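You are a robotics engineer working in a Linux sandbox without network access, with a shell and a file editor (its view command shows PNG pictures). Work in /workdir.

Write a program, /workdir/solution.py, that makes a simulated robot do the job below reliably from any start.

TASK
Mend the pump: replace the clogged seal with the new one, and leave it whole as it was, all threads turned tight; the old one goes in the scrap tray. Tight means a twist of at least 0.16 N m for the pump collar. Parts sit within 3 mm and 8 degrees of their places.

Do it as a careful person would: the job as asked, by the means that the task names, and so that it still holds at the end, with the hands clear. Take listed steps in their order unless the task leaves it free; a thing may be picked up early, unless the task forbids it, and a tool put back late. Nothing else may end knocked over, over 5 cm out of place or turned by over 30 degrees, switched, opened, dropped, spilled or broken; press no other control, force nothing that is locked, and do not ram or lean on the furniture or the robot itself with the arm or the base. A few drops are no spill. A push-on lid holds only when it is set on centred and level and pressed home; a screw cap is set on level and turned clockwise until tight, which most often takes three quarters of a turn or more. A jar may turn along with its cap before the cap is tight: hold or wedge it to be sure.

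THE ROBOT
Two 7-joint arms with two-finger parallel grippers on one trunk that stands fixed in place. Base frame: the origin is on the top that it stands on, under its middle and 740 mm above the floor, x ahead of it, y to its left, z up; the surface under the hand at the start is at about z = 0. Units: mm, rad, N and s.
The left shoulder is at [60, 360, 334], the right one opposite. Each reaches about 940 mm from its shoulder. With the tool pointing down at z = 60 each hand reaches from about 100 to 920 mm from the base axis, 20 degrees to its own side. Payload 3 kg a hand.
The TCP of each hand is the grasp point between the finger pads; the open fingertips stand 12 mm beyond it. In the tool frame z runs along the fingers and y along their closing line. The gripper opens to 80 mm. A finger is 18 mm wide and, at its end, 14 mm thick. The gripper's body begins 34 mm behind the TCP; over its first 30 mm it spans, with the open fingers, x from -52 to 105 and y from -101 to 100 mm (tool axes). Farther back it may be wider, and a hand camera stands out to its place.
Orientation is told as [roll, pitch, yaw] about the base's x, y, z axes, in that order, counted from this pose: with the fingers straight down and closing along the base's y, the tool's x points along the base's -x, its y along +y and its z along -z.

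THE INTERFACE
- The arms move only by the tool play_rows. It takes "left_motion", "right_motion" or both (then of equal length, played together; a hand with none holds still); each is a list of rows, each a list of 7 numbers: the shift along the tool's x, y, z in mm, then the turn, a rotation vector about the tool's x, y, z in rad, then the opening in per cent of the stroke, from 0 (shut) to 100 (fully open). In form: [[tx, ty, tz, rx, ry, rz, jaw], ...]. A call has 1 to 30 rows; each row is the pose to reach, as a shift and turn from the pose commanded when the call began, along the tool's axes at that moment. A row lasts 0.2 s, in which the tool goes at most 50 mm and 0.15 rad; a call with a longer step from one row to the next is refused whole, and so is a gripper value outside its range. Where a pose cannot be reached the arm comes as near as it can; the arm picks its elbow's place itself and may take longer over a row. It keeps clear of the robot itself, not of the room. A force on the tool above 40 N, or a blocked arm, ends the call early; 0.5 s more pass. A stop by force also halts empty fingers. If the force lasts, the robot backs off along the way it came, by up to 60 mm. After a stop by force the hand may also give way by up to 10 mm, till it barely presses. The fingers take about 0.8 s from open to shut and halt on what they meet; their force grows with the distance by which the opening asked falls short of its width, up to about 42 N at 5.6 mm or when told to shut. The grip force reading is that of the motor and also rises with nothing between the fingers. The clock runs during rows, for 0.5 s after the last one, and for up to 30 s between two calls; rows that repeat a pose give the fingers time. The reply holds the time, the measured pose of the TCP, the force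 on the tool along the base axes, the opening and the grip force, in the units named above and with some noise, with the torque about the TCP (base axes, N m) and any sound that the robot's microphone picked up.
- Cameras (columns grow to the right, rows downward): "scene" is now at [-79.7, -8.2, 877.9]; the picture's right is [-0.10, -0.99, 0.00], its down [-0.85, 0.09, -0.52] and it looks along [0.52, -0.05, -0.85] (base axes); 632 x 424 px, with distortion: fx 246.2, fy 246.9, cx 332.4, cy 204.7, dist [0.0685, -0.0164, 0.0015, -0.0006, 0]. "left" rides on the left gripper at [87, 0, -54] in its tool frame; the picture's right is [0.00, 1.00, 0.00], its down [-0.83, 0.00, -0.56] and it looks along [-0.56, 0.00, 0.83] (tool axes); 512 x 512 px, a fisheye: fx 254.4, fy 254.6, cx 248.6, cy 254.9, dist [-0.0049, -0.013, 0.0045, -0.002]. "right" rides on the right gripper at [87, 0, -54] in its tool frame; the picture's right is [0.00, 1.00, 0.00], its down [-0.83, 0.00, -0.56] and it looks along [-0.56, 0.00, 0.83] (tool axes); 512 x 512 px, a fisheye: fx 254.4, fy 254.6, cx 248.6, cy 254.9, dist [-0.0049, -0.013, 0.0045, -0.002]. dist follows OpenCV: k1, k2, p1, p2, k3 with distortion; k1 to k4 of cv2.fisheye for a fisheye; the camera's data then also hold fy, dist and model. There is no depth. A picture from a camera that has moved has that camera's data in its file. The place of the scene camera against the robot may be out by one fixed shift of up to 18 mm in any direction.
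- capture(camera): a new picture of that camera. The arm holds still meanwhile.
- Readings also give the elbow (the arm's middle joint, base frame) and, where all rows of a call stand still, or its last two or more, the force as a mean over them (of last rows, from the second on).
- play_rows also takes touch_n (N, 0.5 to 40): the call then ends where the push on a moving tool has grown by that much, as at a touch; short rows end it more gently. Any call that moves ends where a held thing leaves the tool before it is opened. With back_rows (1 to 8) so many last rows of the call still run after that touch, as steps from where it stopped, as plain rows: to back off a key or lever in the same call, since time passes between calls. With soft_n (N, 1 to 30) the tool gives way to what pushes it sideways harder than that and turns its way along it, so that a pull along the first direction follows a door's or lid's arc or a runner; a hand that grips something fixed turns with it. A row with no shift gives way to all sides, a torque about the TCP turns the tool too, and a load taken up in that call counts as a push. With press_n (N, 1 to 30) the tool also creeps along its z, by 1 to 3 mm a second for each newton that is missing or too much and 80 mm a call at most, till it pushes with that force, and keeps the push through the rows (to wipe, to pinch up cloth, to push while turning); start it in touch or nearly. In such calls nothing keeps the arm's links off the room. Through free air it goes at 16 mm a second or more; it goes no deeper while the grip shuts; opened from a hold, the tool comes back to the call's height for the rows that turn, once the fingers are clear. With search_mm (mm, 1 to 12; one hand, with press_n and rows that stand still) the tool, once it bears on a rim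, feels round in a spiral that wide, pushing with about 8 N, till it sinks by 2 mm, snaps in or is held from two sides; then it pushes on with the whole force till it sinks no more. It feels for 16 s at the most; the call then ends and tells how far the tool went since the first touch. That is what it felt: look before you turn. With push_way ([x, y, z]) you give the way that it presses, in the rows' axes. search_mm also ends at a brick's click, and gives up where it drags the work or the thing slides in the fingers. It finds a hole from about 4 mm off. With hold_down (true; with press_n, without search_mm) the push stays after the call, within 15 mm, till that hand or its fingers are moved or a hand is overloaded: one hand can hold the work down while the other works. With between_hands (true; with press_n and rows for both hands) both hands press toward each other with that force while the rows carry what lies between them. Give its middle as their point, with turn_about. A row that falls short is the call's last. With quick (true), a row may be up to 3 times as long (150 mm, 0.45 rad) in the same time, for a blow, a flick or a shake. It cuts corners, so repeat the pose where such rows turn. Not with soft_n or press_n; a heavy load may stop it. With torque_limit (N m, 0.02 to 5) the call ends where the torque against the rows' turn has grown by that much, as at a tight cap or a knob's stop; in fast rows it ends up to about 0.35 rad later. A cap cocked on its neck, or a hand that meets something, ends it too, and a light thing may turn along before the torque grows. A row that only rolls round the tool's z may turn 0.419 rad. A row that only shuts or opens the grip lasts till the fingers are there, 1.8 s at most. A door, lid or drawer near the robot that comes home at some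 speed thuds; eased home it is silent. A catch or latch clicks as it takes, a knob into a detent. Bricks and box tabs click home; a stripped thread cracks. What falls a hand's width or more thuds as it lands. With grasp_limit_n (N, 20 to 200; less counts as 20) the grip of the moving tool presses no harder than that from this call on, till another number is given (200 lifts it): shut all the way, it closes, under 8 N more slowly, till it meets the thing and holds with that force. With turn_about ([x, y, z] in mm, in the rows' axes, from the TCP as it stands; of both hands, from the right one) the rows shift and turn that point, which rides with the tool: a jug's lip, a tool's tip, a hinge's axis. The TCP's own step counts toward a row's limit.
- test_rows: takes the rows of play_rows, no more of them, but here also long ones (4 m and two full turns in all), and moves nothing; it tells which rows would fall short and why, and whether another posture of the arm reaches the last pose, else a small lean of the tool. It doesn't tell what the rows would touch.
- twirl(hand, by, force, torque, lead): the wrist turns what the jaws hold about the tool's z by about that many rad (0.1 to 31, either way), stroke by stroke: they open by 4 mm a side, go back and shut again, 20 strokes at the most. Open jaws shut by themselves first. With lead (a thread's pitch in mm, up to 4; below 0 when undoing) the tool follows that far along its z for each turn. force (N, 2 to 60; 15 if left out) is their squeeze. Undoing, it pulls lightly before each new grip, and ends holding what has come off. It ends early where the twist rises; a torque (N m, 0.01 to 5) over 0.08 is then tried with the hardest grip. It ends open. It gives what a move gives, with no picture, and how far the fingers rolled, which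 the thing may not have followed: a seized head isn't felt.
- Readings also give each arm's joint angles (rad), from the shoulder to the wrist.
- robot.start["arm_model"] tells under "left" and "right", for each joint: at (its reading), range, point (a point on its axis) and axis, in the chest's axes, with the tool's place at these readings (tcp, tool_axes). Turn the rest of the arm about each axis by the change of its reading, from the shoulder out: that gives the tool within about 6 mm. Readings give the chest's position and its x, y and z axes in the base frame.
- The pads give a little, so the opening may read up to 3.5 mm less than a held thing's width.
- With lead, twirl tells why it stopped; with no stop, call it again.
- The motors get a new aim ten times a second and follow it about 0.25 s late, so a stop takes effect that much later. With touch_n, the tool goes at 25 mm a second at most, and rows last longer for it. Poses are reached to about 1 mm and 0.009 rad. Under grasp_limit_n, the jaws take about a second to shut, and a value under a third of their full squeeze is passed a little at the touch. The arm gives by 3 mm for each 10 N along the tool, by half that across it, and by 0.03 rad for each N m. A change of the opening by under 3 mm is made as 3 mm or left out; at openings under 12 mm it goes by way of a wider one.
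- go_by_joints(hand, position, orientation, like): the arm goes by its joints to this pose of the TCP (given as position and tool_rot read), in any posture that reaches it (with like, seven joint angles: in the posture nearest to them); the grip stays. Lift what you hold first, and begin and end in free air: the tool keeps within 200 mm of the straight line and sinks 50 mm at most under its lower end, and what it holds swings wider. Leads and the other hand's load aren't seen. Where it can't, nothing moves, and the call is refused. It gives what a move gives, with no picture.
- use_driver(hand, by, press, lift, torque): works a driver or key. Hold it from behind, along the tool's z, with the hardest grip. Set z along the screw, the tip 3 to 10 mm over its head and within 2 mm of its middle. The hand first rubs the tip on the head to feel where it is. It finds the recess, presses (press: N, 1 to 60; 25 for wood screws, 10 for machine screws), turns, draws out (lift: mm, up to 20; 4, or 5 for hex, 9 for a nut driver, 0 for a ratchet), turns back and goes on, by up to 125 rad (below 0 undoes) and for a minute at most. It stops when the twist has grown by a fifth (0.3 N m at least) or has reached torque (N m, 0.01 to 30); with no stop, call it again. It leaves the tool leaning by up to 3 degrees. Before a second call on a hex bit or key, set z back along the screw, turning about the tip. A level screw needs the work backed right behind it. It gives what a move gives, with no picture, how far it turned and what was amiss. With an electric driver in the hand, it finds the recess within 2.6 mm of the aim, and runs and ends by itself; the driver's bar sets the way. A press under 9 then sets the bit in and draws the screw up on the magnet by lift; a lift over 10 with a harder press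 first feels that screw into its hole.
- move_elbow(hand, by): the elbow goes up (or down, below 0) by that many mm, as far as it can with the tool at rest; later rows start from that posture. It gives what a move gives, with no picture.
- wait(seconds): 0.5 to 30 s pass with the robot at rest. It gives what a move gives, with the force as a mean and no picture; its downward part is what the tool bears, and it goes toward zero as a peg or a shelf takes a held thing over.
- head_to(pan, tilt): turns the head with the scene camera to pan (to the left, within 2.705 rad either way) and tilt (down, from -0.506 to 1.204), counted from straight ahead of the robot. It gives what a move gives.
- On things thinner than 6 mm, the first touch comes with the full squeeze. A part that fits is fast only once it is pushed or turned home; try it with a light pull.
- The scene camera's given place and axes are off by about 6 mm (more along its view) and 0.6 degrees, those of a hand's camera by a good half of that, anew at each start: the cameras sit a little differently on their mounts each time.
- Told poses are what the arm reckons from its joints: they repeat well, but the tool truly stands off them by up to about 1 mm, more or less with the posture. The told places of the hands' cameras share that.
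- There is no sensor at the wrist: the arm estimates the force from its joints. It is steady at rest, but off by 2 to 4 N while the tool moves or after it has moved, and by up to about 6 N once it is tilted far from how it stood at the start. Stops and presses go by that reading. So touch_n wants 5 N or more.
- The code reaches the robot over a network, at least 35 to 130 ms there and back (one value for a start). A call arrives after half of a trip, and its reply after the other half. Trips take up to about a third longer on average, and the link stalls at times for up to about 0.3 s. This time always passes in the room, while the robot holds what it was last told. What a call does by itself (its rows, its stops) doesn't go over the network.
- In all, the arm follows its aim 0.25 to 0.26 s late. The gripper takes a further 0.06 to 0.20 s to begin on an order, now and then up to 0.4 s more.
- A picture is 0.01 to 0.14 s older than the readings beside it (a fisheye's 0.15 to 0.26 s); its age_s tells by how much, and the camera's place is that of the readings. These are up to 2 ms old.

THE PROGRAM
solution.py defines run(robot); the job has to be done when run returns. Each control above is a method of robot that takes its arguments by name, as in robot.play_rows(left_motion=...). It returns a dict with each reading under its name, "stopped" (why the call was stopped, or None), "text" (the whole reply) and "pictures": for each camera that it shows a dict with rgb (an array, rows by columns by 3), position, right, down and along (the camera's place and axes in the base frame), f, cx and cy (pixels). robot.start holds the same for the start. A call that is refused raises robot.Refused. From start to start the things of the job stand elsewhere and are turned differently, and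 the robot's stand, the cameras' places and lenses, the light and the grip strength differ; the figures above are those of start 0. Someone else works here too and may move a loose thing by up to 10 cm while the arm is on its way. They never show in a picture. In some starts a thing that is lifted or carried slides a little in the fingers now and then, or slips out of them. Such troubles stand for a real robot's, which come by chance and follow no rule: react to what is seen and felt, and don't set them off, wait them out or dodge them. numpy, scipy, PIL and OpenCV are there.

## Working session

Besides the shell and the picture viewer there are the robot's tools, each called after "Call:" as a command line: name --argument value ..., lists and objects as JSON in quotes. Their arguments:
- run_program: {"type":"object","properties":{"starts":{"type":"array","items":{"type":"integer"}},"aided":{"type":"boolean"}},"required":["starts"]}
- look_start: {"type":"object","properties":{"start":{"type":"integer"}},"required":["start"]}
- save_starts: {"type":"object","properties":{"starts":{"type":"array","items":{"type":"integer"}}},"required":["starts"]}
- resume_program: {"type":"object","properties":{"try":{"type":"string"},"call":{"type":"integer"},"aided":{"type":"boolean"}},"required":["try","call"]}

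Start 0 reads:
time_s: 0.0
left_position: [399.7, 275.4, 271.4]
left_tool_rot: [0.0, 0.0, 0.0]
left_wrist_force: [-0.1, 0.1, 0.0]
left_wrist_torque: [0.0, -0.01, 0.01]
left_gripper_width: 80.0
left_grip_force: 0.1
left_joint angles: [0.059, -0.552, 0.192, 2.768, 0.126, 0.922, 0.147]
left_elbow: [-38.0, 349.9, 645.9]
right_position: [480.3, -68.3, 354.2]
right_tool_rot: [0.0, 0.0, 0.0]
right_wrist_force: [-0.1, 0.1, 0.0]
right_wrist_torque: [-0.01, -0.01, -0.01]
right_gripper_width: 80.0
right_grip_force: 0.1
right_joint angles: [1.208, -0.148, -0.578, 2.154, -0.089, 1.115, 0.675]
right_elbow: [110.0, -356.1, 657.1]
chest position: [0.0, 0.3, 334.1]
chest axes: [[1.0, -0.0002, 0.0], [0.0002, 1.0, 0.0], [0.0, 0.0, 1.0]]
head pan, tilt: [-0.103, 1.021]
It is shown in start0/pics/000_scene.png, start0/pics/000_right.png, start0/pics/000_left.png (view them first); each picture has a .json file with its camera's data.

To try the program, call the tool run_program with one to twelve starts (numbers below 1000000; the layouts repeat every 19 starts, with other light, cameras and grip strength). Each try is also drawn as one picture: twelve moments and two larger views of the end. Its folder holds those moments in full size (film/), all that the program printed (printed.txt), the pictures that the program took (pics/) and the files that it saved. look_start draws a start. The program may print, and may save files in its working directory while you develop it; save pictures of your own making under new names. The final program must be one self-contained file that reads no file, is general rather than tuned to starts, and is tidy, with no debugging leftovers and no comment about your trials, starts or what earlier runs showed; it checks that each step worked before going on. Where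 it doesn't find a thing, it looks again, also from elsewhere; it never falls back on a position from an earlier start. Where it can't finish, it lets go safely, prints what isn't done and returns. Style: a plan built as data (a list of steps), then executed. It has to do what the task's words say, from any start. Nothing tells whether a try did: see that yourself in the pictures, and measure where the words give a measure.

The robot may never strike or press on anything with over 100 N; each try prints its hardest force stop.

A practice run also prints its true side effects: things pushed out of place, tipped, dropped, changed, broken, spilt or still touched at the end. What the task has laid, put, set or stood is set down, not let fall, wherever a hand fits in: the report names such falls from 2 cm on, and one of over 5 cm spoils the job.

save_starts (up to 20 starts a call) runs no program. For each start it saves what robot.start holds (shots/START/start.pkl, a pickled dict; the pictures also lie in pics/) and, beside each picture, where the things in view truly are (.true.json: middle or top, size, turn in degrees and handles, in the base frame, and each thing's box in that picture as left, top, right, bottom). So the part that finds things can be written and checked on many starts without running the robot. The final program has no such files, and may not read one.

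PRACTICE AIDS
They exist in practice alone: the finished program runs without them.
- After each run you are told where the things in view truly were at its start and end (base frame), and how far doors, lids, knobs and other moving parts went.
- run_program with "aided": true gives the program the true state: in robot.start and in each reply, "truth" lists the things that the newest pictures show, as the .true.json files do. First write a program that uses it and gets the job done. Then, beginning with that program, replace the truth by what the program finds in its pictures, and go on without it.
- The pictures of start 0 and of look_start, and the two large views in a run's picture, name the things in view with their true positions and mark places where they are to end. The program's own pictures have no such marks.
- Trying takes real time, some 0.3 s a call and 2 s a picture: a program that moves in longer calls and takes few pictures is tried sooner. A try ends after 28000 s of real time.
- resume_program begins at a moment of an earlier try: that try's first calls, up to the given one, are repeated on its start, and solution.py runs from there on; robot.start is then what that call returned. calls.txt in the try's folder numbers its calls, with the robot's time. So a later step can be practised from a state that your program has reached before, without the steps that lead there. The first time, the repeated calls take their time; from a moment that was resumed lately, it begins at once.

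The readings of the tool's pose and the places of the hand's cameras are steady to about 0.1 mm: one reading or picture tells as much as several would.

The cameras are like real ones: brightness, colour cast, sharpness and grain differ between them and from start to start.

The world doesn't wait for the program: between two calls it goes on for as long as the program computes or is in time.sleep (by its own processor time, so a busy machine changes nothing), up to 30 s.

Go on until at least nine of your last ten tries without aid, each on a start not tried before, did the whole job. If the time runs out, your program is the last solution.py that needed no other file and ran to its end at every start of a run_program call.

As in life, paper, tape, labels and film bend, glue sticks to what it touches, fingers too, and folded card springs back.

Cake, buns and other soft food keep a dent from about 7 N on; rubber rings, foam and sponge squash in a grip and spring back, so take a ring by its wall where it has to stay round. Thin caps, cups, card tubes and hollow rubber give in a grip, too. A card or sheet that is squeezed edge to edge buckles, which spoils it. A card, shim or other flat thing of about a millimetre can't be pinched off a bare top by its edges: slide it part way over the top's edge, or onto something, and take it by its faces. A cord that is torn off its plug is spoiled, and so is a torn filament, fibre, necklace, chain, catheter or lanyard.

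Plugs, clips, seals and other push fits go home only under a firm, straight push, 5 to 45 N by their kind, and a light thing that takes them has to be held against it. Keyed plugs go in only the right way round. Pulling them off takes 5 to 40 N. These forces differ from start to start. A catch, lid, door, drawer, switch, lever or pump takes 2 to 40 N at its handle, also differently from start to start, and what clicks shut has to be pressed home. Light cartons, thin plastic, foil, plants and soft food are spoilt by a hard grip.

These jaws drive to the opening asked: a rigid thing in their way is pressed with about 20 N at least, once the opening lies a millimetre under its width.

```bash
cd /workdir; ls -laR . | head -50; cat start0/pics/*.json; nproc; free -g; python3 -c "import sys, numpy, scipy, cv2; print(sys.version, numpy.__version__, scipy.__version__, cv2.__version__)"; pip list 2>/dev/null
```

```text
.:
total 16
drwxr-xr-x  4 agent agent 4096 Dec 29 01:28 .
drwxr-xr-x 22 root  root  4096 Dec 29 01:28 ..
drwxr-xr-x  2 agent agent 4096 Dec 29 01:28 pics
drwxr-xr-x  3 agent agent 4096 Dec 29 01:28 start0

./pics:
total 8
drwxr-xr-x 2 agent agent 4096 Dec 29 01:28 .
drwxr-xr-x 4 agent agent 4096 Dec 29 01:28 ..

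./start0:
total 12
drwxr-xr-x 3 agent agent 4096 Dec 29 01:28 .
drwxr-xr-x 4 agent agent 4096 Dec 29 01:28 ..
drwxr-xr-x 2 agent agent 4096 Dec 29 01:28 pics

./start0/pics:
total 924
drwxr-xr-x 2 agent agent   4096 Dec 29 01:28 .
drwxr-xr-x 3 agent agent   4096 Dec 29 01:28 ..
-rw-r--r-- 1 agent agent    269 Jan  1  1970 000_left.json
-rw-r--r-- 1 agent agent 273505 Jan  1  1970 000_left.png
-rw-r--r-- 1 agent agent    269 Jan  1  1970 000_right.json
-rw-r--r-- 1 agent agent 272277 Jan  1  1970 000_right.png
-rw-r--r-- 1 agent agent    273 Jan  1  1970 000_scene.json
-rw-r--r-- 1 agent agent 375278 Jan  1  1970 000_scene.png
{"position": [312.8, 276.0, 325.5], "right": [0.0014, 1.0, -0.0011], "down": [0.8263, -0.0005, 0.5632], "along": [0.5632, -0.0018, -0.8263], "f": 254.4, "cx": 248.6, "cy": 254.9, "fy": 254.6, "dist": [-0.0049, -0.013, 0.0045, -0.002], "model": "fisheye", "age_s": 0.21}{"position": [393.8, -69.0, 408.2], "right": [0.0014, 1.0, -0.0015], "down": [0.8266, -0.0003, 0.5627], "along": [0.5627, -0.002, -0.8266], "f": 254.4, "cx": 248.6, "cy": 254.9, "fy": 254.6, "dist": [-0.0049, -0.013, 0.0045, -0.002], "model": "fisheye", "age_s": 0.178}{"position": [-79.7, -8.2, 877.9], "right": [-0.1025, -0.9947, 0.0], "down": [-0.8485, 0.0875, -0.5219], "along": [0.5192, -0.0535, -0.853], "f": 246.2, "cx": 332.4, "cy": 204.7, "fy": 246.9, "dist": [0.0685, -0.0164, 0.0015, -0.0006, 0], "model": "radial", "age_s": 0.029}2
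               total        used        free      shared  buff/cache   available
Mem:               3           0           3           0           0           3
Swap:              0           0           0
3.13.15 (main, Aug  5 2026, 12:25:43) [GCC 15.3.0] 2.3.5 1.16.1 4.12.0
```

View /workdir/start0/pics/000_scene.png

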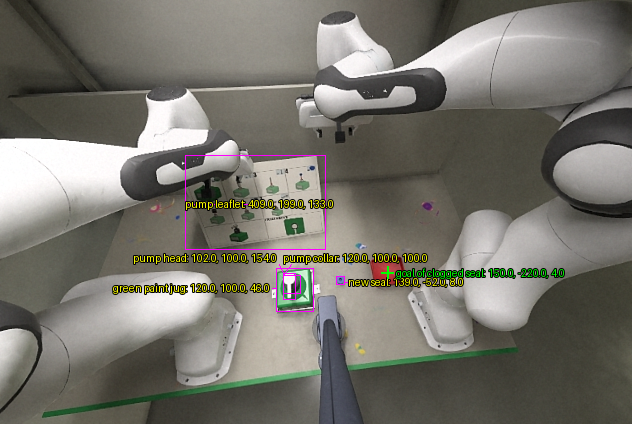

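View /workdir/start0/pics/000_right.png

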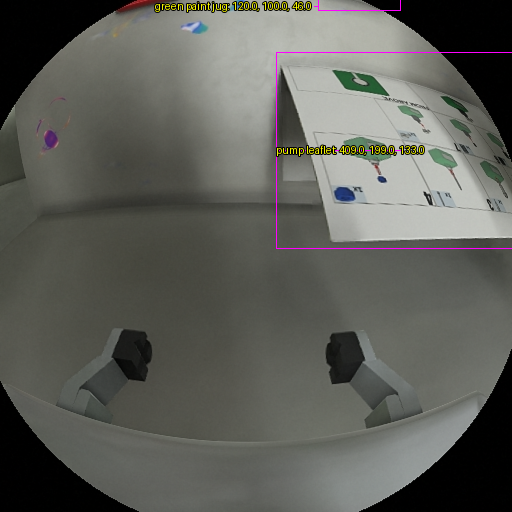

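View /workdir/start0/pics/000_left.png

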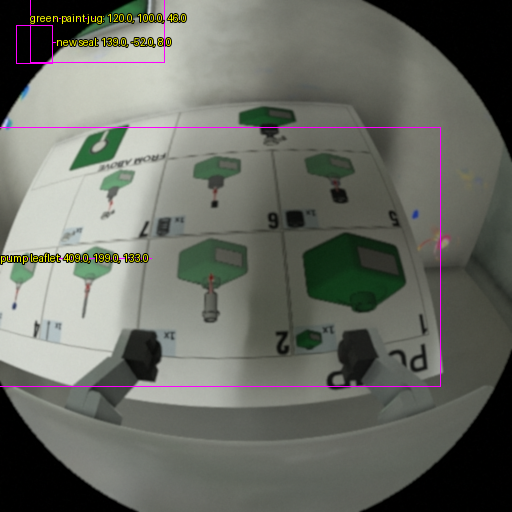

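Call:
save_starts --starts '[0,1,2,3,4,5,6,7,8,9,10,11,12,13,14,15,16,17,18]'

```text
shots/0: start.pkl, pics/000_scene.true.json, pics/000_right.true.json, pics/000_left.true.json
shots/1: start.pkl, pics/000_scene.true.json, pics/000_right.true.json, pics/000_left.true.json
shots/2: start.pkl, pics/000_scene.true.json, pics/000_right.true.json, pics/000_left.true.json
shots/3: start.pkl, pics/000_scene.true.json, pics/000_right.true.json, pics/000_left.true.json
shots/4: start.pkl, pics/000_scene.true.json, pics/000_right.true.json, pics/000_left.true.json
shots/5: start.pkl, pics/000_scene.true.json, pics/000_right.true.json, pics/000_left.true.json
shots/6: start.pkl, pics/000_scene.true.json, pics/000_right.true.json, pics/000_left.true.json
shots/7: start.pkl, pics/000_scene.true.json, pics/000_right.true.json, pics/000_left.true.json
shots/8: start.pkl, pics/000_scene.true.json, pics/000_right.true.json, pics/000_left.true.json
shots/9: start.pkl, pics/000_scene.true.json, pics/000_right.true.json, pics/000_left.true.json
shots/10: start.pkl, pics/000_scene.true.json, pics/000_right.true.json, pics/000_left.true.json
shots/11: start.pkl, pics/000_scene.true.json, pics/000_right.true.json, pics/000_left.true.json
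shots/12: start.pkl, pics/000_scene.true.json, pics/000_right.true.json, pics/000_left.true.json
shots/13: start.pkl, pics/000_scene.true.json, pics/000_right.true.json, pics/000_left.true.json
shots/14: start.pkl, pics/000_scene.true.json, pics/000_right.true.json, pics/000_left.true.json
shots/15: start.pkl, pics/000_scene.true.json, pics/000_right.true.json, pics/000_left.true.json
shots/16: start.pkl, pics/000_scene.true.json, pics/000_right.true.json, pics/000_left.true.json
shots/17: start.pkl, pics/000_scene.true.json, pics/000_right.true.json, pics/000_left.true.json
shots/18: start.pkl, pics/000_scene.true.json, pics/000_right.true.json, pics/000_left.true.json
```

Call:
look_start --start 1

```text
time_s: 0.0
left_position: [511.3, 48.6, 286.6]
left_tool_rot: [0.0, 0.0, 0.0]
left_wrist_force: [-0.1, 0.0, 0.1]
left_wrist_torque: [0.0, 0.0, 0.0]
left_gripper_width: 80.0
left_grip_force: 0.2
left_joint angles: [0.534, 0.051, 0.072, 2.129, -0.005, 0.962, 0.607]
left_elbow: [142.0, 304.9, 646.0]
right_position: [436.4, -295.0, 279.4]
right_tool_rot: [0.0, 0.002, -0.002]
right_wrist_force: [0.1, -0.1, -0.1]
right_wrist_torque: [0.03, 0.02, -0.02]
right_gripper_width: 80.0
right_grip_force: 0.0
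right_joint angles: [0.08, -0.443, 0.093, 2.667, 0.049, 0.918, 0.134]
right_elbow: [-2.0, -357.1, 655.0]
chest position: [-0.1, -0.0, 333.9]
chest axes: [[1.0, -0.0002, 0.0], [0.0002, 1.0, 0.0], [0.0, 0.0, 1.0]]
head pan, tilt: [-0.349, 1.211]
pictures: runs/002_start1/pics/000_scene.png, runs/002_start1/pics/000_right.png, runs/002_start1/pics/000_left.png
```

```bash
cd /workdir; cat shots/0/pics/000_scene.true.json; echo; python3 -c "
import pickle, json
d=pickle.load(open('shots/0/start.pkl','rb'))
for k,v in d.items():
    if k=='pictures':
        for c,p in v.items(): print(c,{a:(b if a!='rgb' else b.shape) for a,b in p.items()})
    else: print(k, v)
"
for i in $(seq 0 18); do echo "--- $i"; python3 -c "
import json
d=json.load(open('shots/$i/pics/000_scene.true.json'))
for t in (d if isinstance(d,list) else d.get('things',d)): print({k:v for k,v in t.items() if k not in ('box',)} if isinstance(t,dict) else t)
"; done
```

```text
{"time_s": 0.0, "things": [{"name": "new seal", "centre": [139.0, -52.0, 8.0], "size": [26.0, 26.0, 16.0], "yaw": 20.0, "tilt": 0, "foot_top_z": [0.0, 16.0], "box": [336, 276, 344, 284]}, {"name": "pump collar", "centre": [120.0, 100.0, 100.0], "size": [43.0, 43.0, 40.0], "yaw": -90.0, "tilt": 0, "foot_top_z": [80.0, 120.0], "box": [283, 275, 300, 293]}, {"name": "pump head", "centre": [102.0, 100.0, 154.0], "size": [34.0, 69.0, 22.0], "yaw": -90.0, "tilt": 0, "foot_top_z": [143.0, 165.0], "box": [283, 273, 295, 299]}, {"name": "scrap tray", "top": [150.0, -220.0, 4.0], "size": [100.0, 80.0], "yaw": -90.0}, {"name": "pump leaflet", "centre": [409.0, 199.0, 133.0], "size": [420.0, 193.0, 265.0], "yaw": -87.0, "tilt": 0, "foot_top_z": [0.0, 265.0], "box": [185, 155, 325, 249]}, {"name": "green paint jug", "centre": [120.0, 100.0, 46.0],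 "size": [110.0, 110.0, 92.0], "yaw": -90.0, "tilt": 0, "foot_top_z": [0.0, 92.0], "box": [276, 268, 313, 311]}]}
stopped None
text time_s: 0.0
left_position: [399.7, 275.4, 271.4]
left_tool_rot: [0.0, 0.0, 0.0]
left_wrist_force: [-0.1, 0.1, 0.0]
left_wrist_torque: [0.0, -0.01, 0.01]
left_gripper_width: 80.0
left_grip_force: 0.1
left_joint angles: [0.059, -0.552, 0.192, 2.768, 0.126, 0.922, 0.147]
left_elbow: [-38.0, 349.9, 645.9]
right_position: [480.3, -68.3, 354.2]
right_tool_rot: [0.0, 0.0, 0.0]
right_wrist_force: [-0.1, 0.1, 0.0]
right_wrist_torque: [-0.01, -0.01, -0.01]
right_gripper_width: 80.0
right_grip_force: 0.1
right_joint angles: [1.208, -0.148, -0.578, 2.154, -0.089, 1.115, 0.675]
right_elbow: [110.0, -356.1, 657.1]
chest position: [0.0, 0.3, 334.1]
chest axes: [[1.0, -0.0002, 0.0], [0.0002, 1.0, 0.0], [0.0, 0.0, 1.0]]
head pan, tilt: [-0.103, 1.021]
time_s 0.0
left_position [399.7, 275.4, 271.4]
left_tool_rot [0.0, 0.0, 0.0]
left_wrist_force [-0.1, 0.1, 0.0]
left_wrist_torque [0.0, -0.01, 0.01]
left_gripper_width 80.0
left_grip_force 0.1
left_joint angles [0.059, -0.552, 0.192, 2.768, 0.126, 0.922, 0.147]
left_elbow [-38.0, 349.9, 645.9]
right_position [480.3, -68.3, 354.2]
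right_tool_rot [0.0, 0.0, 0.0]
right_wrist_force [-0.1, 0.1, 0.0]
right_wrist_torque [-0.01, -0.01, -0.01]
right_gripper_width 80.0
right_grip_force 0.1
right_joint angles [1.208, -0.148, -0.578, 2.154, -0.089, 1.115, 0.675]
right_elbow [110.0, -356.1, 657.1]
chest position [0.0, 0.3, 334.1]
chest axes [[1.0, -0.0002, 0.0], [0.0002, 1.0, 0.0], [0.0, 0.0, 1.0]]
head pan, tilt [-0.103, 1.021]
scene {'position': array([-79.7,  -8.2, 877.9]), 'right': array([-0.1025, -0.9947,  0.    ]), 'down': array([-0.8485,  0.0875, -0.5219]), 'along': array([ 0.5192, -0.0535, -0.853 ]), 'f': 246.2, 'cx': 332.4, 'cy': 204.7, 'fy': 246.9, 'dist': array([ 0.0685, -0.0164,  0.0015, -0.0006,  0.    ]), 'model': 'radial', 'age_s': 0.029, 'rgb': (424, 632, 3)}
right {'position': array([393.8, -69. , 408.2]), 'right': array([ 0.0014,  1.    , -0.0015]), 'down': array([ 8.266e-01, -3.000e-04,  5.627e-01]), 'along': array([ 0.5627, -0.002 , -0.8266]), 'f': 254.4, 'cx': 248.6, 'cy': 254.9, 'fy': 254.6, 'dist': array([-0.0049, -0.013 ,  0.0045, -0.002 ]), 'model': 'fisheye', 'age_s': 0.178, 'rgb': (512, 512, 3)}
left {'position': array([312.8, 276. , 325.5]), 'right': array([ 0.0014,  1.    , -0.0011]), 'down': array([ 8.263e-01, -5.000e-04,  5.632e-01]), 'along': array([ 0.5632, -0.0018, -0.8263]), 'f': 254.4, 'cx': 248.6, 'cy': 254.9, 'fy': 254.6, 'dist': array([-0.0049, -0.013 ,  0.0045, -0.002 ]), 'model': 'fisheye', 'age_s': 0.21, 'rgb': (512, 512, 3)}
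arm_model {'left': {'at': [0.05847, -0.55222, 0.19146, 2.76774, 0.12566, 0.92153, 0.14591], 'range': [[-2.86234, 2.86234], [-1.72788, 1.72788], [-2.86234, 2.86234], [0.10472, 3.03687], [-2.86234, 2.86234], [-0.57596, 3.12414], [-3.64774, 2.07694]], 'point': [[60.0, 360.0, 0.0], [60.0, 360.0, 0.0], [-105.5, 369.7, 269.1], [-37.6, 350.0, 311.6], [312.5, 288.1, 144.6], [312.5, 288.1, 144.6], [399.6, 275.3, 37.7]], 'axis': [[0.0, 0.0, -1.0], [0.0584, 0.9983, 0.0], [0.5237, -0.0307, -0.8513], [0.2191, 0.9706, 0.0998], [-0.7882, 0.1157, 0.6045], [0.1452, 0.9894, -0.0001], [-0.0002, 0.0001, 1.0]], 'slides': [False, False, False, False, False, False, False], 'tcp': [399.6, 275.3, -62.3], 'tool_axes': [[-1.0, -0.0001, -0.0002], [-0.0001, 1.0, -0.0001], [0.0002, -0.0001, -1.0]]}, 'right': {'at': [1.20812, -0.14765, -0.57718, 2.15286, -0.08954, 1.11492, 0.67544], 'range': [[-2.86234, 2.86234], [-1.72788, 1.72788], [-2.86234, 2.86234], [0.10472, 3.03687], [-2.86234, 2.86234], [-0.57596, 3.12414], [-3.64774, 2.07694]], 'point': [[60.0, -360.0, 0.0], [60.0, -360.0, 0.0], [43.5, -403.5, 312.6], [109.8, -355.5, 322.8], [411.7, -123.1, 227.3], [411.7, -123.1, 227.3], [480.3, -68.1, 120.2]], 'axis': [[0.0, 0.0, 1.0], [-0.9349, 0.3548, 0.0], [-0.0522, -0.1376, 0.9891], [-0.592, 0.8019, 0.0803], [0.7005, 0.5613, -0.4408], [-0.6253, 0.7804, 0.0], [-0.0005, -0.0004, -1.0]], 'slides': [False, False, False, False, False, False, False], 'tcp': [480.3, -68.2, 20.2], 'tool_axes': [[-1.0, 0.0, 0.0005], [0.0, 1.0, -0.0004], [-0.0005, -0.0004, -1.0]]}}
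--- 0
{'name': 'new seal', 'centre': [139.0, -52.0, 8.0], 'size': [26.0, 26.0, 16.0], 'yaw': 20.0, 'tilt': 0, 'foot_top_z': [0.0, 16.0]}
{'name': 'pump collar', 'centre': [120.0, 100.0, 100.0], 'size': [43.0, 43.0, 40.0], 'yaw': -90.0, 'tilt': 0, 'foot_top_z': [80.0, 120.0]}
{'name': 'pump head', 'centre': [102.0, 100.0, 154.0], 'size': [34.0, 69.0, 22.0], 'yaw': -90.0, 'tilt': 0, 'foot_top_z': [143.0, 165.0]}
{'name': 'scrap tray', 'top': [150.0, -220.0, 4.0], 'size': [100.0, 80.0], 'yaw': -90.0}
{'name': 'pump leaflet', 'centre': [409.0, 199.0, 133.0], 'size': [420.0, 193.0, 265.0], 'yaw': -87.0, 'tilt': 0, 'foot_top_z': [0.0, 265.0]}
{'name': 'green paint jug', 'centre': [120.0, 100.0, 46.0], 'size': [110.0, 110.0, 92.0], 'yaw': -90.0, 'tilt': 0, 'foot_top_z': [0.0, 92.0]}
--- 1
{'name': 'new seal', 'centre': [207.0, -168.0, 8.0], 'size': [26.0, 26.0, 16.0], 'yaw': -105.0, 'tilt': 0, 'foot_top_z': [0.0, 16.0]}
{'name': 'pump collar', 'centre': [170.0, 50.0, 100.0], 'size': [43.0, 43.0, 40.0], 'yaw': -90.0, 'tilt': 0, 'foot_top_z': [80.0, 120.0]}
{'name': 'pump head', 'centre': [152.0, 50.0, 154.0], 'size': [34.0, 69.0, 22.0], 'yaw': -90.0, 'tilt': 0, 'foot_top_z': [143.0, 165.0]}
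{'name': 'scrap tray', 'top': [200.0, -270.0, 4.0], 'size': [100.0, 80.0], 'yaw': -90.0}
{'name': 'pump leaflet', 'centre': [367.0, 84.0, 133.0], 'size': [420.0, 193.0, 265.0], 'yaw': -87.0, 'tilt': 0, 'foot_top_z': [0.0, 265.0]}
{'name': 'scrap tray', 'centre': [200.0, -270.0, 13.0], 'size': [110.0, 90.0, 25.0], 'yaw': -90.0, 'tilt': 0, 'foot_top_z': [0.0, 25.0]}
{'name': 'green paint jug', 'centre': [170.0, 50.0, 46.0], 'size': [110.0, 110.0, 92.0], 'yaw': -90.0, 'tilt': 0, 'foot_top_z': [0.0, 92.0]}
--- 2
{'name': 'new seal', 'centre': [245.0, -29.0, 8.0], 'size': [26.0, 26.0, 16.0], 'yaw': -154.0, 'tilt': 0, 'foot_top_z': [0.0, 16.0]}
{'name': 'pump collar', 'centre': [170.0, 100.0, 100.0], 'size': [43.0, 43.0, 40.0], 'yaw': -90.0, 'tilt': 0, 'foot_top_z': [80.0, 120.0]}
{'name': 'pump head', 'centre': [152.0, 100.0, 154.0], 'size': [34.0, 69.0, 22.0], 'yaw': -90.0, 'tilt': 0, 'foot_top_z': [143.0, 165.0]}
{'name': 'scrap tray', 'top': [205.0, -137.0, 4.0], 'size': [100.0, 80.0], 'yaw': 97.0}
{'name': 'pump leaflet', 'centre': [434.0, 31.0, 133.0], 'size': [420.0, 193.0, 265.0], 'yaw': -85.0, 'tilt': 0, 'foot_top_z': [0.0, 265.0]}
{'name': 'scrap tray', 'centre': [205.0, -137.0, 13.0], 'size': [110.0, 90.0, 25.0], 'yaw': 97.0, 'tilt': 0, 'foot_top_z': [0.0, 25.0]}
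--- 3
{'name': 'new seal', 'centre': [162.0, -59.0, 8.0], 'size': [26.0, 26.0, 16.0], 'yaw': -179.0, 'tilt': 0, 'foot_top_z': [0.0, 16.0]}
{'name': 'pump spring', 'centre': [170.0, 150.0, 131.0], 'size': [18.0, 18.0, 22.0], 'yaw': -90.0, 'tilt': 0, 'foot_top_z': [120.0, 142.0]}
{'name': 'pump collar', 'centre': [170.0, 150.0, 100.0], 'size': [43.0, 43.0, 40.0], 'yaw': -90.0, 'tilt': 0, 'foot_top_z': [80.0, 120.0]}
{'name': 'pump head', 'centre': [152.0, 150.0, 154.0], 'size': [34.0, 69.0, 22.0], 'yaw': -90.0, 'tilt': 0, 'foot_top_z': [143.0, 165.0]}
{'name': 'scrap tray', 'top': [166.0, -143.0, 4.0], 'size': [100.0, 80.0], 'yaw': -180.0}
{'name': 'pump leaflet', 'centre': [359.0, 87.0, 133.0], 'size': [420.0, 193.0, 265.0], 'yaw': -93.0, 'tilt': 0, 'foot_top_z': [0.0, 265.0]}
{'name': 'green paint jug', 'centre': [170.0, 150.0, 46.0], 'size': [110.0, 110.0, 92.0], 'yaw': -90.0, 'tilt': 0, 'foot_top_z': [0.0, 92.0]}
--- 4
{'name': 'new seal', 'centre': [119.0, 24.0, 8.0], 'size': [26.0, 26.0, 16.0], 'yaw': 4.0, 'tilt': 0, 'foot_top_z': [0.0, 16.0]}
{'name': 'pump collar', 'centre': [70.0, 150.0, 100.0], 'size': [43.0, 43.0, 40.0], 'yaw': -90.0, 'tilt': 0, 'foot_top_z': [80.0, 120.0]}
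{'name': 'pump head', 'centre': [52.0, 150.0, 154.0], 'size': [34.0, 69.0, 22.0], 'yaw': -90.0, 'tilt': 0, 'foot_top_z': [143.0, 165.0]}
{'name': 'scrap tray', 'top': [100.0, -170.0, 4.0], 'size': [100.0, 80.0], 'yaw': -90.0}
{'name': 'pump leaflet', 'centre': [281.0, 241.0, 133.0], 'size': [420.0, 193.0, 265.0], 'yaw': -92.0, 'tilt': 0, 'foot_top_z': [0.0, 265.0]}
--- 5
{'name': 'pump plunger', 'centre': [170.0, 150.0, 105.0], 'size': [18.0, 18.0, 94.0], 'yaw': -90.0, 'tilt': 0, 'foot_top_z': [58.0, 152.0]}
{'name': 'new seal', 'centre': [179.0, -12.0, 8.0], 'size': [26.0, 26.0, 16.0], 'yaw': 19.0, 'tilt': 0, 'foot_top_z': [0.0, 16.0]}
{'name': 'pump spring', 'centre': [170.0, 150.0, 131.0], 'size': [18.0, 18.0, 22.0], 'yaw': -90.0, 'tilt': 0, 'foot_top_z': [120.0, 142.0]}
{'name': 'pump collar', 'centre': [170.0, 150.0, 100.0], 'size': [43.0, 43.0, 40.0], 'yaw': -90.0, 'tilt': 0, 'foot_top_z': [80.0, 120.0]}
{'name': 'pump head', 'centre': [152.0, 150.0, 154.0], 'size': [34.0, 69.0, 22.0], 'yaw': -90.0, 'tilt': 0, 'foot_top_z': [143.0, 165.0]}
{'name': 'scrap tray', 'top': [138.0, -142.0, 4.0], 'size': [100.0, 80.0], 'yaw': -21.0}
{'name': 'pump leaflet', 'centre': [447.0, 143.0, 133.0], 'size': [420.0, 193.0, 265.0], 'yaw': -107.0, 'tilt': 0, 'foot_top_z': [0.0, 265.0]}
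--- 6
{'name': 'new seal', 'centre': [140.0, -11.0, 8.0], 'size': [26.0, 26.0, 16.0], 'yaw': 129.0, 'tilt': 0, 'foot_top_z': [0.0, 16.0]}
{'name': 'pump collar', 'centre': [120.0, 200.0, 100.0], 'size': [43.0, 43.0, 40.0], 'yaw': -90.0, 'tilt': 0, 'foot_top_z': [80.0, 120.0]}
{'name': 'pump head', 'centre': [102.0, 200.0, 154.0], 'size': [34.0, 69.0, 22.0], 'yaw': -90.0, 'tilt': 0, 'foot_top_z': [143.0, 165.0]}
{'name': 'scrap tray', 'top': [150.0, -120.0, 4.0], 'size': [100.0, 80.0], 'yaw': -90.0}
{'name': 'pump leaflet', 'centre': [324.0, 182.0, 133.0], 'size': [420.0, 193.0, 265.0], 'yaw': -94.0, 'tilt': 0, 'foot_top_z': [0.0, 265.0]}
--- 7
{'name': 'new seal', 'centre': [179.0, -22.0, 8.0], 'size': [26.0, 26.0, 16.0], 'yaw': 64.0, 'tilt': 0, 'foot_top_z': [0.0, 16.0]}
{'name': 'pump collar', 'centre': [120.0, 100.0, 100.0], 'size': [43.0, 43.0, 40.0], 'yaw': -90.0, 'tilt': 0, 'foot_top_z': [80.0, 120.0]}
{'name': 'pump head', 'centre': [102.0, 100.0, 154.0], 'size': [34.0, 69.0, 22.0], 'yaw': -90.0, 'tilt': 0, 'foot_top_z': [143.0, 165.0]}
{'name': 'scrap tray', 'top': [85.0, -124.0, 4.0], 'size': [100.0, 80.0], 'yaw': 78.0}
{'name': 'pump leaflet', 'centre': [332.0, 55.0, 133.0], 'size': [420.0, 193.0, 265.0], 'yaw': -93.0, 'tilt': 0, 'foot_top_z': [0.0, 265.0]}
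--- 8
{'name': 'new seal', 'centre': [236.0, -75.0, 8.0], 'size': [26.0, 26.0, 16.0], 'yaw': 51.0, 'tilt': 0, 'foot_top_z': [0.0, 16.0]}
{'name': 'pump collar', 'centre': [170.0, 50.0, 100.0], 'size': [43.0, 43.0, 40.0], 'yaw': -90.0, 'tilt': 0, 'foot_top_z': [80.0, 120.0]}
{'name': 'pump head', 'centre': [152.0, 50.0, 154.0], 'size': [34.0, 69.0, 22.0], 'yaw': -90.0, 'tilt': 0, 'foot_top_z': [143.0, 165.0]}
{'name': 'scrap tray', 'top': [200.0, -270.0, 4.0], 'size': [100.0, 80.0], 'yaw': -90.0}
{'name': 'pump leaflet', 'centre': [480.0, -49.0, 133.0], 'size': [420.0, 193.0, 265.0], 'yaw': -89.0, 'tilt': 0, 'foot_top_z': [0.0, 265.0]}
{'name': 'scrap tray', 'centre': [200.0, -270.0, 13.0], 'size': [110.0, 90.0, 25.0], 'yaw': -90.0, 'tilt': 0, 'foot_top_z': [0.0, 25.0]}
--- 9
{'name': 'new seal', 'centre': [5.0, 99.0, 8.0], 'size': [26.0, 26.0, 16.0], 'yaw': -95.0, 'tilt': 0, 'foot_top_z': [0.0, 16.0]}
{'name': 'pump collar', 'centre': [120.0, 100.0, 100.0], 'size': [43.0, 43.0, 40.0], 'yaw': -90.0, 'tilt': 0, 'foot_top_z': [80.0, 120.0]}
{'name': 'pump head', 'centre': [102.0, 100.0, 154.0], 'size': [34.0, 69.0, 22.0], 'yaw': -90.0, 'tilt': 0, 'foot_top_z': [143.0, 165.0]}
{'name': 'scrap tray', 'top': [197.0, -54.0, 4.0], 'size': [100.0, 80.0], 'yaw': -76.0}
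{'name': 'pump leaflet', 'centre': [388.0, 140.0, 133.0], 'size': [420.0, 193.0, 265.0], 'yaw': -84.0, 'tilt': 0, 'foot_top_z': [0.0, 265.0]}
{'name': 'scrap tray', 'centre': [197.0, -54.0, 13.0], 'size': [110.0, 90.0, 25.0], 'yaw': -76.0, 'tilt': 0, 'foot_top_z': [0.0, 25.0]}
--- 10
{'name': 'new seal', 'centre': [69.0, -179.0, 8.0], 'size': [26.0, 26.0, 16.0], 'yaw': -144.0, 'tilt': 0, 'foot_top_z': [0.0, 16.0]}
{'name': 'pump collar', 'centre': [170.0, -50.0, 100.0], 'size': [43.0, 43.0, 40.0], 'yaw': -90.0, 'tilt': 0, 'foot_top_z': [80.0, 120.0]}
{'name': 'pump head', 'centre': [152.0, -50.0, 154.0], 'size': [34.0, 69.0, 22.0], 'yaw': -90.0, 'tilt': 0, 'foot_top_z': [143.0, 165.0]}
{'name': 'scrap tray', 'top': [233.0, -218.0, 4.0], 'size': [100.0, 80.0], 'yaw': 75.0}
{'name': 'pump leaflet', 'centre': [451.0, -108.0, 133.0], 'size': [420.0, 193.0, 265.0], 'yaw': -104.0, 'tilt': 0, 'foot_top_z': [0.0, 265.0]}
{'name': 'green paint jug', 'centre': [170.0, -50.0, 46.0], 'size': [110.0, 110.0, 92.0], 'yaw': -90.0, 'tilt': 0, 'foot_top_z': [0.0, 92.0]}
--- 11
{'name': 'new seal', 'centre': [211.0, 0.0, 8.0], 'size': [26.0, 26.0, 16.0], 'yaw': 14.0, 'tilt': 0, 'foot_top_z': [0.0, 16.0]}
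{'name': 'pump collar', 'centre': [120.0, 100.0, 100.0], 'size': [43.0, 43.0, 40.0], 'yaw': -90.0, 'tilt': 0, 'foot_top_z': [80.0, 120.0]}
{'name': 'pump head', 'centre': [102.0, 100.0, 154.0], 'size': [34.0, 69.0, 22.0], 'yaw': -90.0, 'tilt': 0, 'foot_top_z': [143.0, 165.0]}
{'name': 'scrap tray', 'top': [181.0, -115.0, 4.0], 'size': [100.0, 80.0], 'yaw': -170.0}
{'name': 'pump leaflet', 'centre': [434.0, 90.0, 133.0], 'size': [420.0, 193.0, 265.0], 'yaw': -89.0, 'tilt': 0, 'foot_top_z': [0.0, 265.0]}
--- 12
{'name': 'new seal', 'centre': [63.0, -135.0, 8.0], 'size': [26.0, 26.0, 16.0], 'yaw': 4.0, 'tilt': 0, 'foot_top_z': [0.0, 16.0]}
{'name': 'pump collar', 'centre': [170.0, 50.0, 100.0], 'size': [43.0, 43.0, 40.0], 'yaw': -90.0, 'tilt': 0, 'foot_top_z': [80.0, 120.0]}
{'name': 'pump head', 'centre': [152.0, 50.0, 154.0], 'size': [34.0, 69.0, 22.0], 'yaw': -90.0, 'tilt': 0, 'foot_top_z': [143.0, 165.0]}
{'name': 'scrap tray', 'top': [233.0, -177.0, 4.0], 'size': [100.0, 80.0], 'yaw': -98.0}
{'name': 'pump leaflet', 'centre': [384.0, 153.0, 133.0], 'size': [420.0, 193.0, 265.0], 'yaw': -101.0, 'tilt': 0, 'foot_top_z': [0.0, 265.0]}
{'name': 'scrap tray', 'centre': [233.0, -177.0, 13.0], 'size': [110.0, 90.0, 25.0], 'yaw': -98.0, 'tilt': 0, 'foot_top_z': [0.0, 25.0]}
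{'name': 'green paint jug', 'centre': [170.0, 50.0, 46.0], 'size': [110.0, 110.0, 92.0], 'yaw': -90.0, 'tilt': 0, 'foot_top_z': [0.0, 92.0]}
--- 13
{'name': 'new seal', 'centre': [277.0, -65.0, 8.0], 'size': [26.0, 26.0, 16.0], 'yaw': -136.0, 'tilt': 0, 'foot_top_z': [0.0, 16.0]}
{'name': 'pump collar', 'centre': [170.0, 150.0, 100.0], 'size': [43.0, 43.0, 40.0], 'yaw': -90.0, 'tilt': 0, 'foot_top_z': [80.0, 120.0]}
{'name': 'pump head', 'centre': [152.0, 150.0, 154.0], 'size': [34.0, 69.0, 22.0], 'yaw': -90.0, 'tilt': 0, 'foot_top_z': [143.0, 165.0]}
{'name': 'scrap tray', 'top': [163.0, -146.0, 4.0], 'size': [100.0, 80.0], 'yaw': -22.0}
{'name': 'pump leaflet', 'centre': [388.0, 237.0, 133.0], 'size': [420.0, 193.0, 265.0], 'yaw': -92.0, 'tilt': 0, 'foot_top_z': [0.0, 265.0]}
--- 14
{'name': 'new seal', 'centre': [166.0, -72.0, 8.0], 'size': [26.0, 26.0, 16.0], 'yaw': -50.0, 'tilt': 0, 'foot_top_z': [0.0, 16.0]}
{'name': 'pump collar', 'centre': [120.0, 100.0, 100.0], 'size': [43.0, 43.0, 40.0], 'yaw': -90.0, 'tilt': 0, 'foot_top_z': [80.0, 120.0]}
{'name': 'pump head', 'centre': [102.0, 100.0, 154.0], 'size': [34.0, 69.0, 22.0], 'yaw': -90.0, 'tilt': 0, 'foot_top_z': [143.0, 165.0]}
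{'name': 'scrap tray', 'top': [132.0, -172.0, 4.0], 'size': [100.0, 80.0], 'yaw': -21.0}
{'name': 'pump leaflet', 'centre': [399.0, 36.0, 133.0], 'size': [420.0, 193.0, 265.0], 'yaw': -97.0, 'tilt': 0, 'foot_top_z': [0.0, 265.0]}
{'name': 'scrap tray', 'centre': [132.0, -172.0, 13.0], 'size': [110.0, 90.0, 25.0], 'yaw': -21.0, 'tilt': 0, 'foot_top_z': [0.0, 25.0]}
--- 15
{'name': 'new seal', 'centre': [246.0, -9.0, 8.0], 'size': [26.0, 26.0, 16.0], 'yaw': -35.0, 'tilt': 0, 'foot_top_z': [0.0, 16.0]}
{'name': 'pump collar', 'centre': [170.0, 100.0, 100.0], 'size': [43.0, 43.0, 40.0], 'yaw': -90.0, 'tilt': 0, 'foot_top_z': [80.0, 120.0]}
{'name': 'pump head', 'centre': [152.0, 100.0, 154.0], 'size': [34.0, 69.0, 22.0], 'yaw': -90.0, 'tilt': 0, 'foot_top_z': [143.0, 165.0]}
{'name': 'scrap tray', 'top': [200.0, -220.0, 4.0], 'size': [100.0, 80.0], 'yaw': -90.0}
{'name': 'pump leaflet', 'centre': [463.0, -10.0, 133.0], 'size': [420.0, 193.0, 265.0], 'yaw': -77.0, 'tilt': 0, 'foot_top_z': [0.0, 265.0]}
--- 16
{'name': 'new seal', 'centre': [108.0, -29.0, 8.0], 'size': [26.0, 26.0, 16.0], 'yaw': 61.0, 'tilt': 0, 'foot_top_z': [0.0, 16.0]}
{'name': 'pump collar', 'centre': [170.0, 150.0, 100.0], 'size': [43.0, 43.0, 40.0], 'yaw': -90.0, 'tilt': 0, 'foot_top_z': [80.0, 120.0]}
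{'name': 'pump head', 'centre': [152.0, 150.0, 154.0], 'size': [34.0, 69.0, 22.0], 'yaw': -90.0, 'tilt': 0, 'foot_top_z': [143.0, 165.0]}
{'name': 'scrap tray', 'top': [145.0, -147.0, 4.0], 'size': [100.0, 80.0], 'yaw': -19.0}
{'name': 'pump leaflet', 'centre': [456.0, 84.0, 133.0], 'size': [420.0, 193.0, 265.0], 'yaw': -90.0, 'tilt': 0, 'foot_top_z': [0.0, 265.0]}
{'name': 'green paint jug', 'centre': [170.0, 150.0, 46.0], 'size': [110.0, 110.0, 92.0], 'yaw': -90.0, 'tilt': 0, 'foot_top_z': [0.0, 92.0]}
--- 17
{'name': 'new seal', 'centre': [136.0, -55.0, 8.0], 'size': [26.0, 26.0, 16.0], 'yaw': 124.0, 'tilt': 0, 'foot_top_z': [0.0, 16.0]}
{'name': 'pump collar', 'centre': [120.0, 100.0, 100.0], 'size': [43.0, 43.0, 40.0], 'yaw': -90.0, 'tilt': 0, 'foot_top_z': [80.0, 120.0]}
{'name': 'pump head', 'centre': [102.0, 100.0, 154.0], 'size': [34.0, 69.0, 22.0], 'yaw': -90.0, 'tilt': 0, 'foot_top_z': [143.0, 165.0]}
{'name': 'scrap tray', 'top': [150.0, -220.0, 4.0], 'size': [100.0, 80.0], 'yaw': -90.0}
{'name': 'pump leaflet', 'centre': [402.0, 53.0, 133.0], 'size': [420.0, 193.0, 265.0], 'yaw': -79.0, 'tilt': 0, 'foot_top_z': [0.0, 265.0]}
--- 18
{'name': 'new seal', 'centre': [128.0, 0.0, 8.0], 'size': [26.0, 26.0, 16.0], 'yaw': -46.0, 'tilt': 0, 'foot_top_z': [0.0, 16.0]}
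{'name': 'pump collar', 'centre': [170.0, 150.0, 100.0], 'size': [43.0, 43.0, 40.0], 'yaw': -90.0, 'tilt': 0, 'foot_top_z': [80.0, 120.0]}
{'name': 'pump head', 'centre': [152.0, 150.0, 154.0], 'size': [34.0, 69.0, 22.0], 'yaw': -90.0, 'tilt': 0, 'foot_top_z': [143.0, 165.0]}
{'name': 'scrap tray', 'top': [200.0, -170.0, 4.0], 'size': [100.0, 80.0], 'yaw': -90.0}
{'name': 'pump leaflet', 'centre': [460.0, 69.0, 133.0], 'size': [420.0, 193.0, 265.0], 'yaw': -94.0, 'tilt': 0, 'foot_top_z': [0.0, 265.0]}
{'name': 'green paint jug', 'centre': [170.0, 150.0, 46.0], 'size': [110.0, 110.0, 92.0], 'yaw': -90.0, 'tilt': 0, 'foot_top_z': [0.0, 92.0]}
{'name': 'scrap tray', 'centre': [200.0, -170.0, 13.0], 'size': [110.0, 90.0, 25.0], 'yaw': -90.0, 'tilt': 0, 'foot_top_z': [0.0, 25.0]}
```

View /workdir/runs/002_start1/pics/000_scene.png

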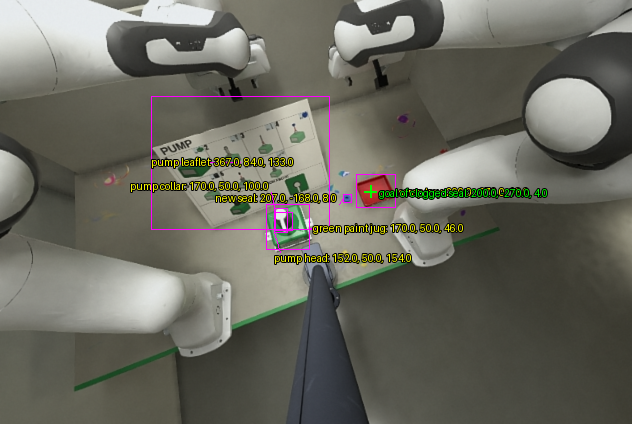

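```bash
cd /workdir; mkdir -p tmp; cat > tmp/mont.py <<'EOF'
import sys, cv2, numpy as np
def montage(ims, cols, out, scale=1.0):
    h=max(i.shape[0] for i in ims); w=max(i.shape[1] for i in ims)
    rows=(len(ims)+cols-1)//cols
    M=np.zeros((rows*h, cols*w,3),np.uint8)
    for k,i in enumerate(ims):
        r,c=divmod(k,cols); M[r*h:r*h+i.shape[0], c*w:c*w+i.shape[1]]=i
    if scale!=1: M=cv2.resize(M,None,fx=scale,fy=scale,interpolation=cv2.INTER_AREA if scale<1 else cv2.INTER_CUBIC)
    cv2.imwrite(out,M)
if __name__=='__main__':
    out=sys.argv[1]; cols=int(sys.argv[2]); scale=float(sys.argv[3])
    ims=[]
    for f in sys.argv[4:]:
        i=cv2.imread(f); cv2.putText(i,f[-28:],(3,14),0,0.45,(0,255,255),1); ims.append(i)
    montage(ims,cols,out,scale)
EOF
python3 tmp/mont.py tmp/m1.png 3 1 $(for i in 2 3 4 5 6 7 8 9 10; do echo shots/$i/pics/000_scene.png; done)
python3 tmp/mont.py tmp/m2.png 3 1 $(for i in 0 11 12 13 14 15 16 17 18; do echo shots/$i/pics/000_scene.png; done)
python3 - <<'EOF'
import pickle
for i in range(19):
    d=pickle.load(open(f'shots/{i}/start.pkl','rb'))
    p=d['pictures']['scene']
    print(i,d['left_position'],d['right_position'],d['head pan, tilt'],p['position'],p['f'],d['chest position'], d['arm_model']['left']['point'][0])
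EOF
```

```text
0 [399.7, 275.4, 271.4] [480.3, -68.3, 354.2] [-0.103, 1.021] [-79.7  -8.2 877.9] 246.2 [0.0, 0.3, 334.1] [60.0, 360.0, 0.0]
1 [511.3, 48.6, 286.6] [436.4, -295.0, 279.4] [-0.349, 1.211] [-100.3  -21.7  864.2] 260.9 [-0.1, -0.0, 333.9] [60.0, 360.0, 0.0]
2 [486.2, 301.3, 375.3] [545.7, -144.2, 289.5] [0.031, 1.222] [-97.6   2.  863.6] 300.8 [0.1, -0.2, 333.9] [60.0, 360.0, 0.0]
3 [426.5, 345.2, 338.3] [484.6, 16.3, 306.5] [0.258, 1.223] [-99.7  15.9 863.5] 262.7 [0.1, 0.1, 334.0] [60.0, 360.0, 0.0]
4 [425.5, 519.5, 342.3] [407.6, 50.1, 332.1] [-0.122, 1.028] [-80.4  -9.7 877.4] 317.7 [0.1, 0.2, 334.1] [60.0, 360.0, 0.0]
5 [420.6, 419.0, 367.3] [483.2, 43.4, 345.7] [-0.112, 1.059] [-83.   -8.6 874.9] 284.1 [0.1, 0.0, 334.0] [60.0, 360.0, 0.0]
6 [468.0, 510.7, 327.7] [451.8, -359.5, 327.4] [-0.133, 1.014] [-79.4 -10.7 878.5] 279.7 [-0.1, 0.0, 333.9] [60.0, 360.0, 0.0]
7 [468.8, 406.2, 353.1] [479.3, -74.4, 270.8] [0.033, 1.251] [-100.6    2.   861.7] 263.5 [0.2, -0.0, 334.1] [60.0, 360.0, 0.0]
8 [526.7, 189.7, 301.7] [436.2, -211.6, 351.0] [-0.527, 1.182] [-102.6  -33.4  866.2] 268.3 [0.1, 0.0, 334.1] [60.0, 360.0, 0.0]
9 [412.7, 564.5, 376.1] [476.8, 89.9, 323.5] [-0.012, 1.251] [-1.005e+02 -6.000e-01  8.618e+02] 266.8 [0.0, 0.1, 334.1] [60.0, 360.0, 0.0]
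10 [484.7, -24.9, 340.1] [371.4, -577.0, 326.8] [-0.77, 1.077] [-105.5  -53.   873.7] 258.1 [-0.1, 0.0, 334.0] [60.0, 360.0, 0.0]
11 [487.1, 489.9, 329.3] [477.3, -88.6, 351.8] [0.283, 1.251] [-102.8   16.6  861.8] 265.1 [0.0, -0.0, 334.0] [60.0, 360.0, 0.0]
12 [456.3, 164.9, 360.3] [491.8, -282.1, 313.3] [-0.29, 1.161] [-94.5 -19.5 867.6] 249.5 [0.1, 0.0, 334.0] [60.0, 360.0, 0.0]
13 [480.8, 469.5, 359.5] [482.8, -40.7, 364.6] [-0.049, 1.033] [-80.3  -3.8 877. ] 241.3 [-0.1, 0.0, 334.2] [60.0, 360.0, 0.0]
14 [411.2, 258.2, 354.2] [465.3, -136.4, 266.2] [-0.159, 1.094] [-86.5 -11.8 872.3] 279.9 [0.1, -0.1, 333.9] [60.0, 360.0, 0.0]
15 [509.4, 309.5, 281.8] [546.6, -117.6, 301.3] [-0.265, 1.129] [-91.1 -18.7 869.8] 249.5 [0.0, -0.0, 333.9] [60.0, 360.0, 0.0]
16 [474.1, 475.6, 368.9] [484.4, 30.9, 267.7] [-0.051, 1.094] [-85.6  -3.8 872.3] 325.1 [0.0, -0.1, 333.8] [60.0, 360.0, 0.0]
17 [447.8, 335.8, 312.3] [480.2, -69.9, 339.8] [-0.136, 1.251] [-101.    -8.   861.8] 268.8 [0.1, 0.2, 334.1] [60.0, 360.0, 0.0]
18 [459.9, 489.4, 326.5] [484.9, 4.1, 288.1] [0.223, 1.243] [-101.2   13.4  862.3] 279.3 [-0.0, 0.0, 334.0] [60.0, 360.0, 0.0]
```

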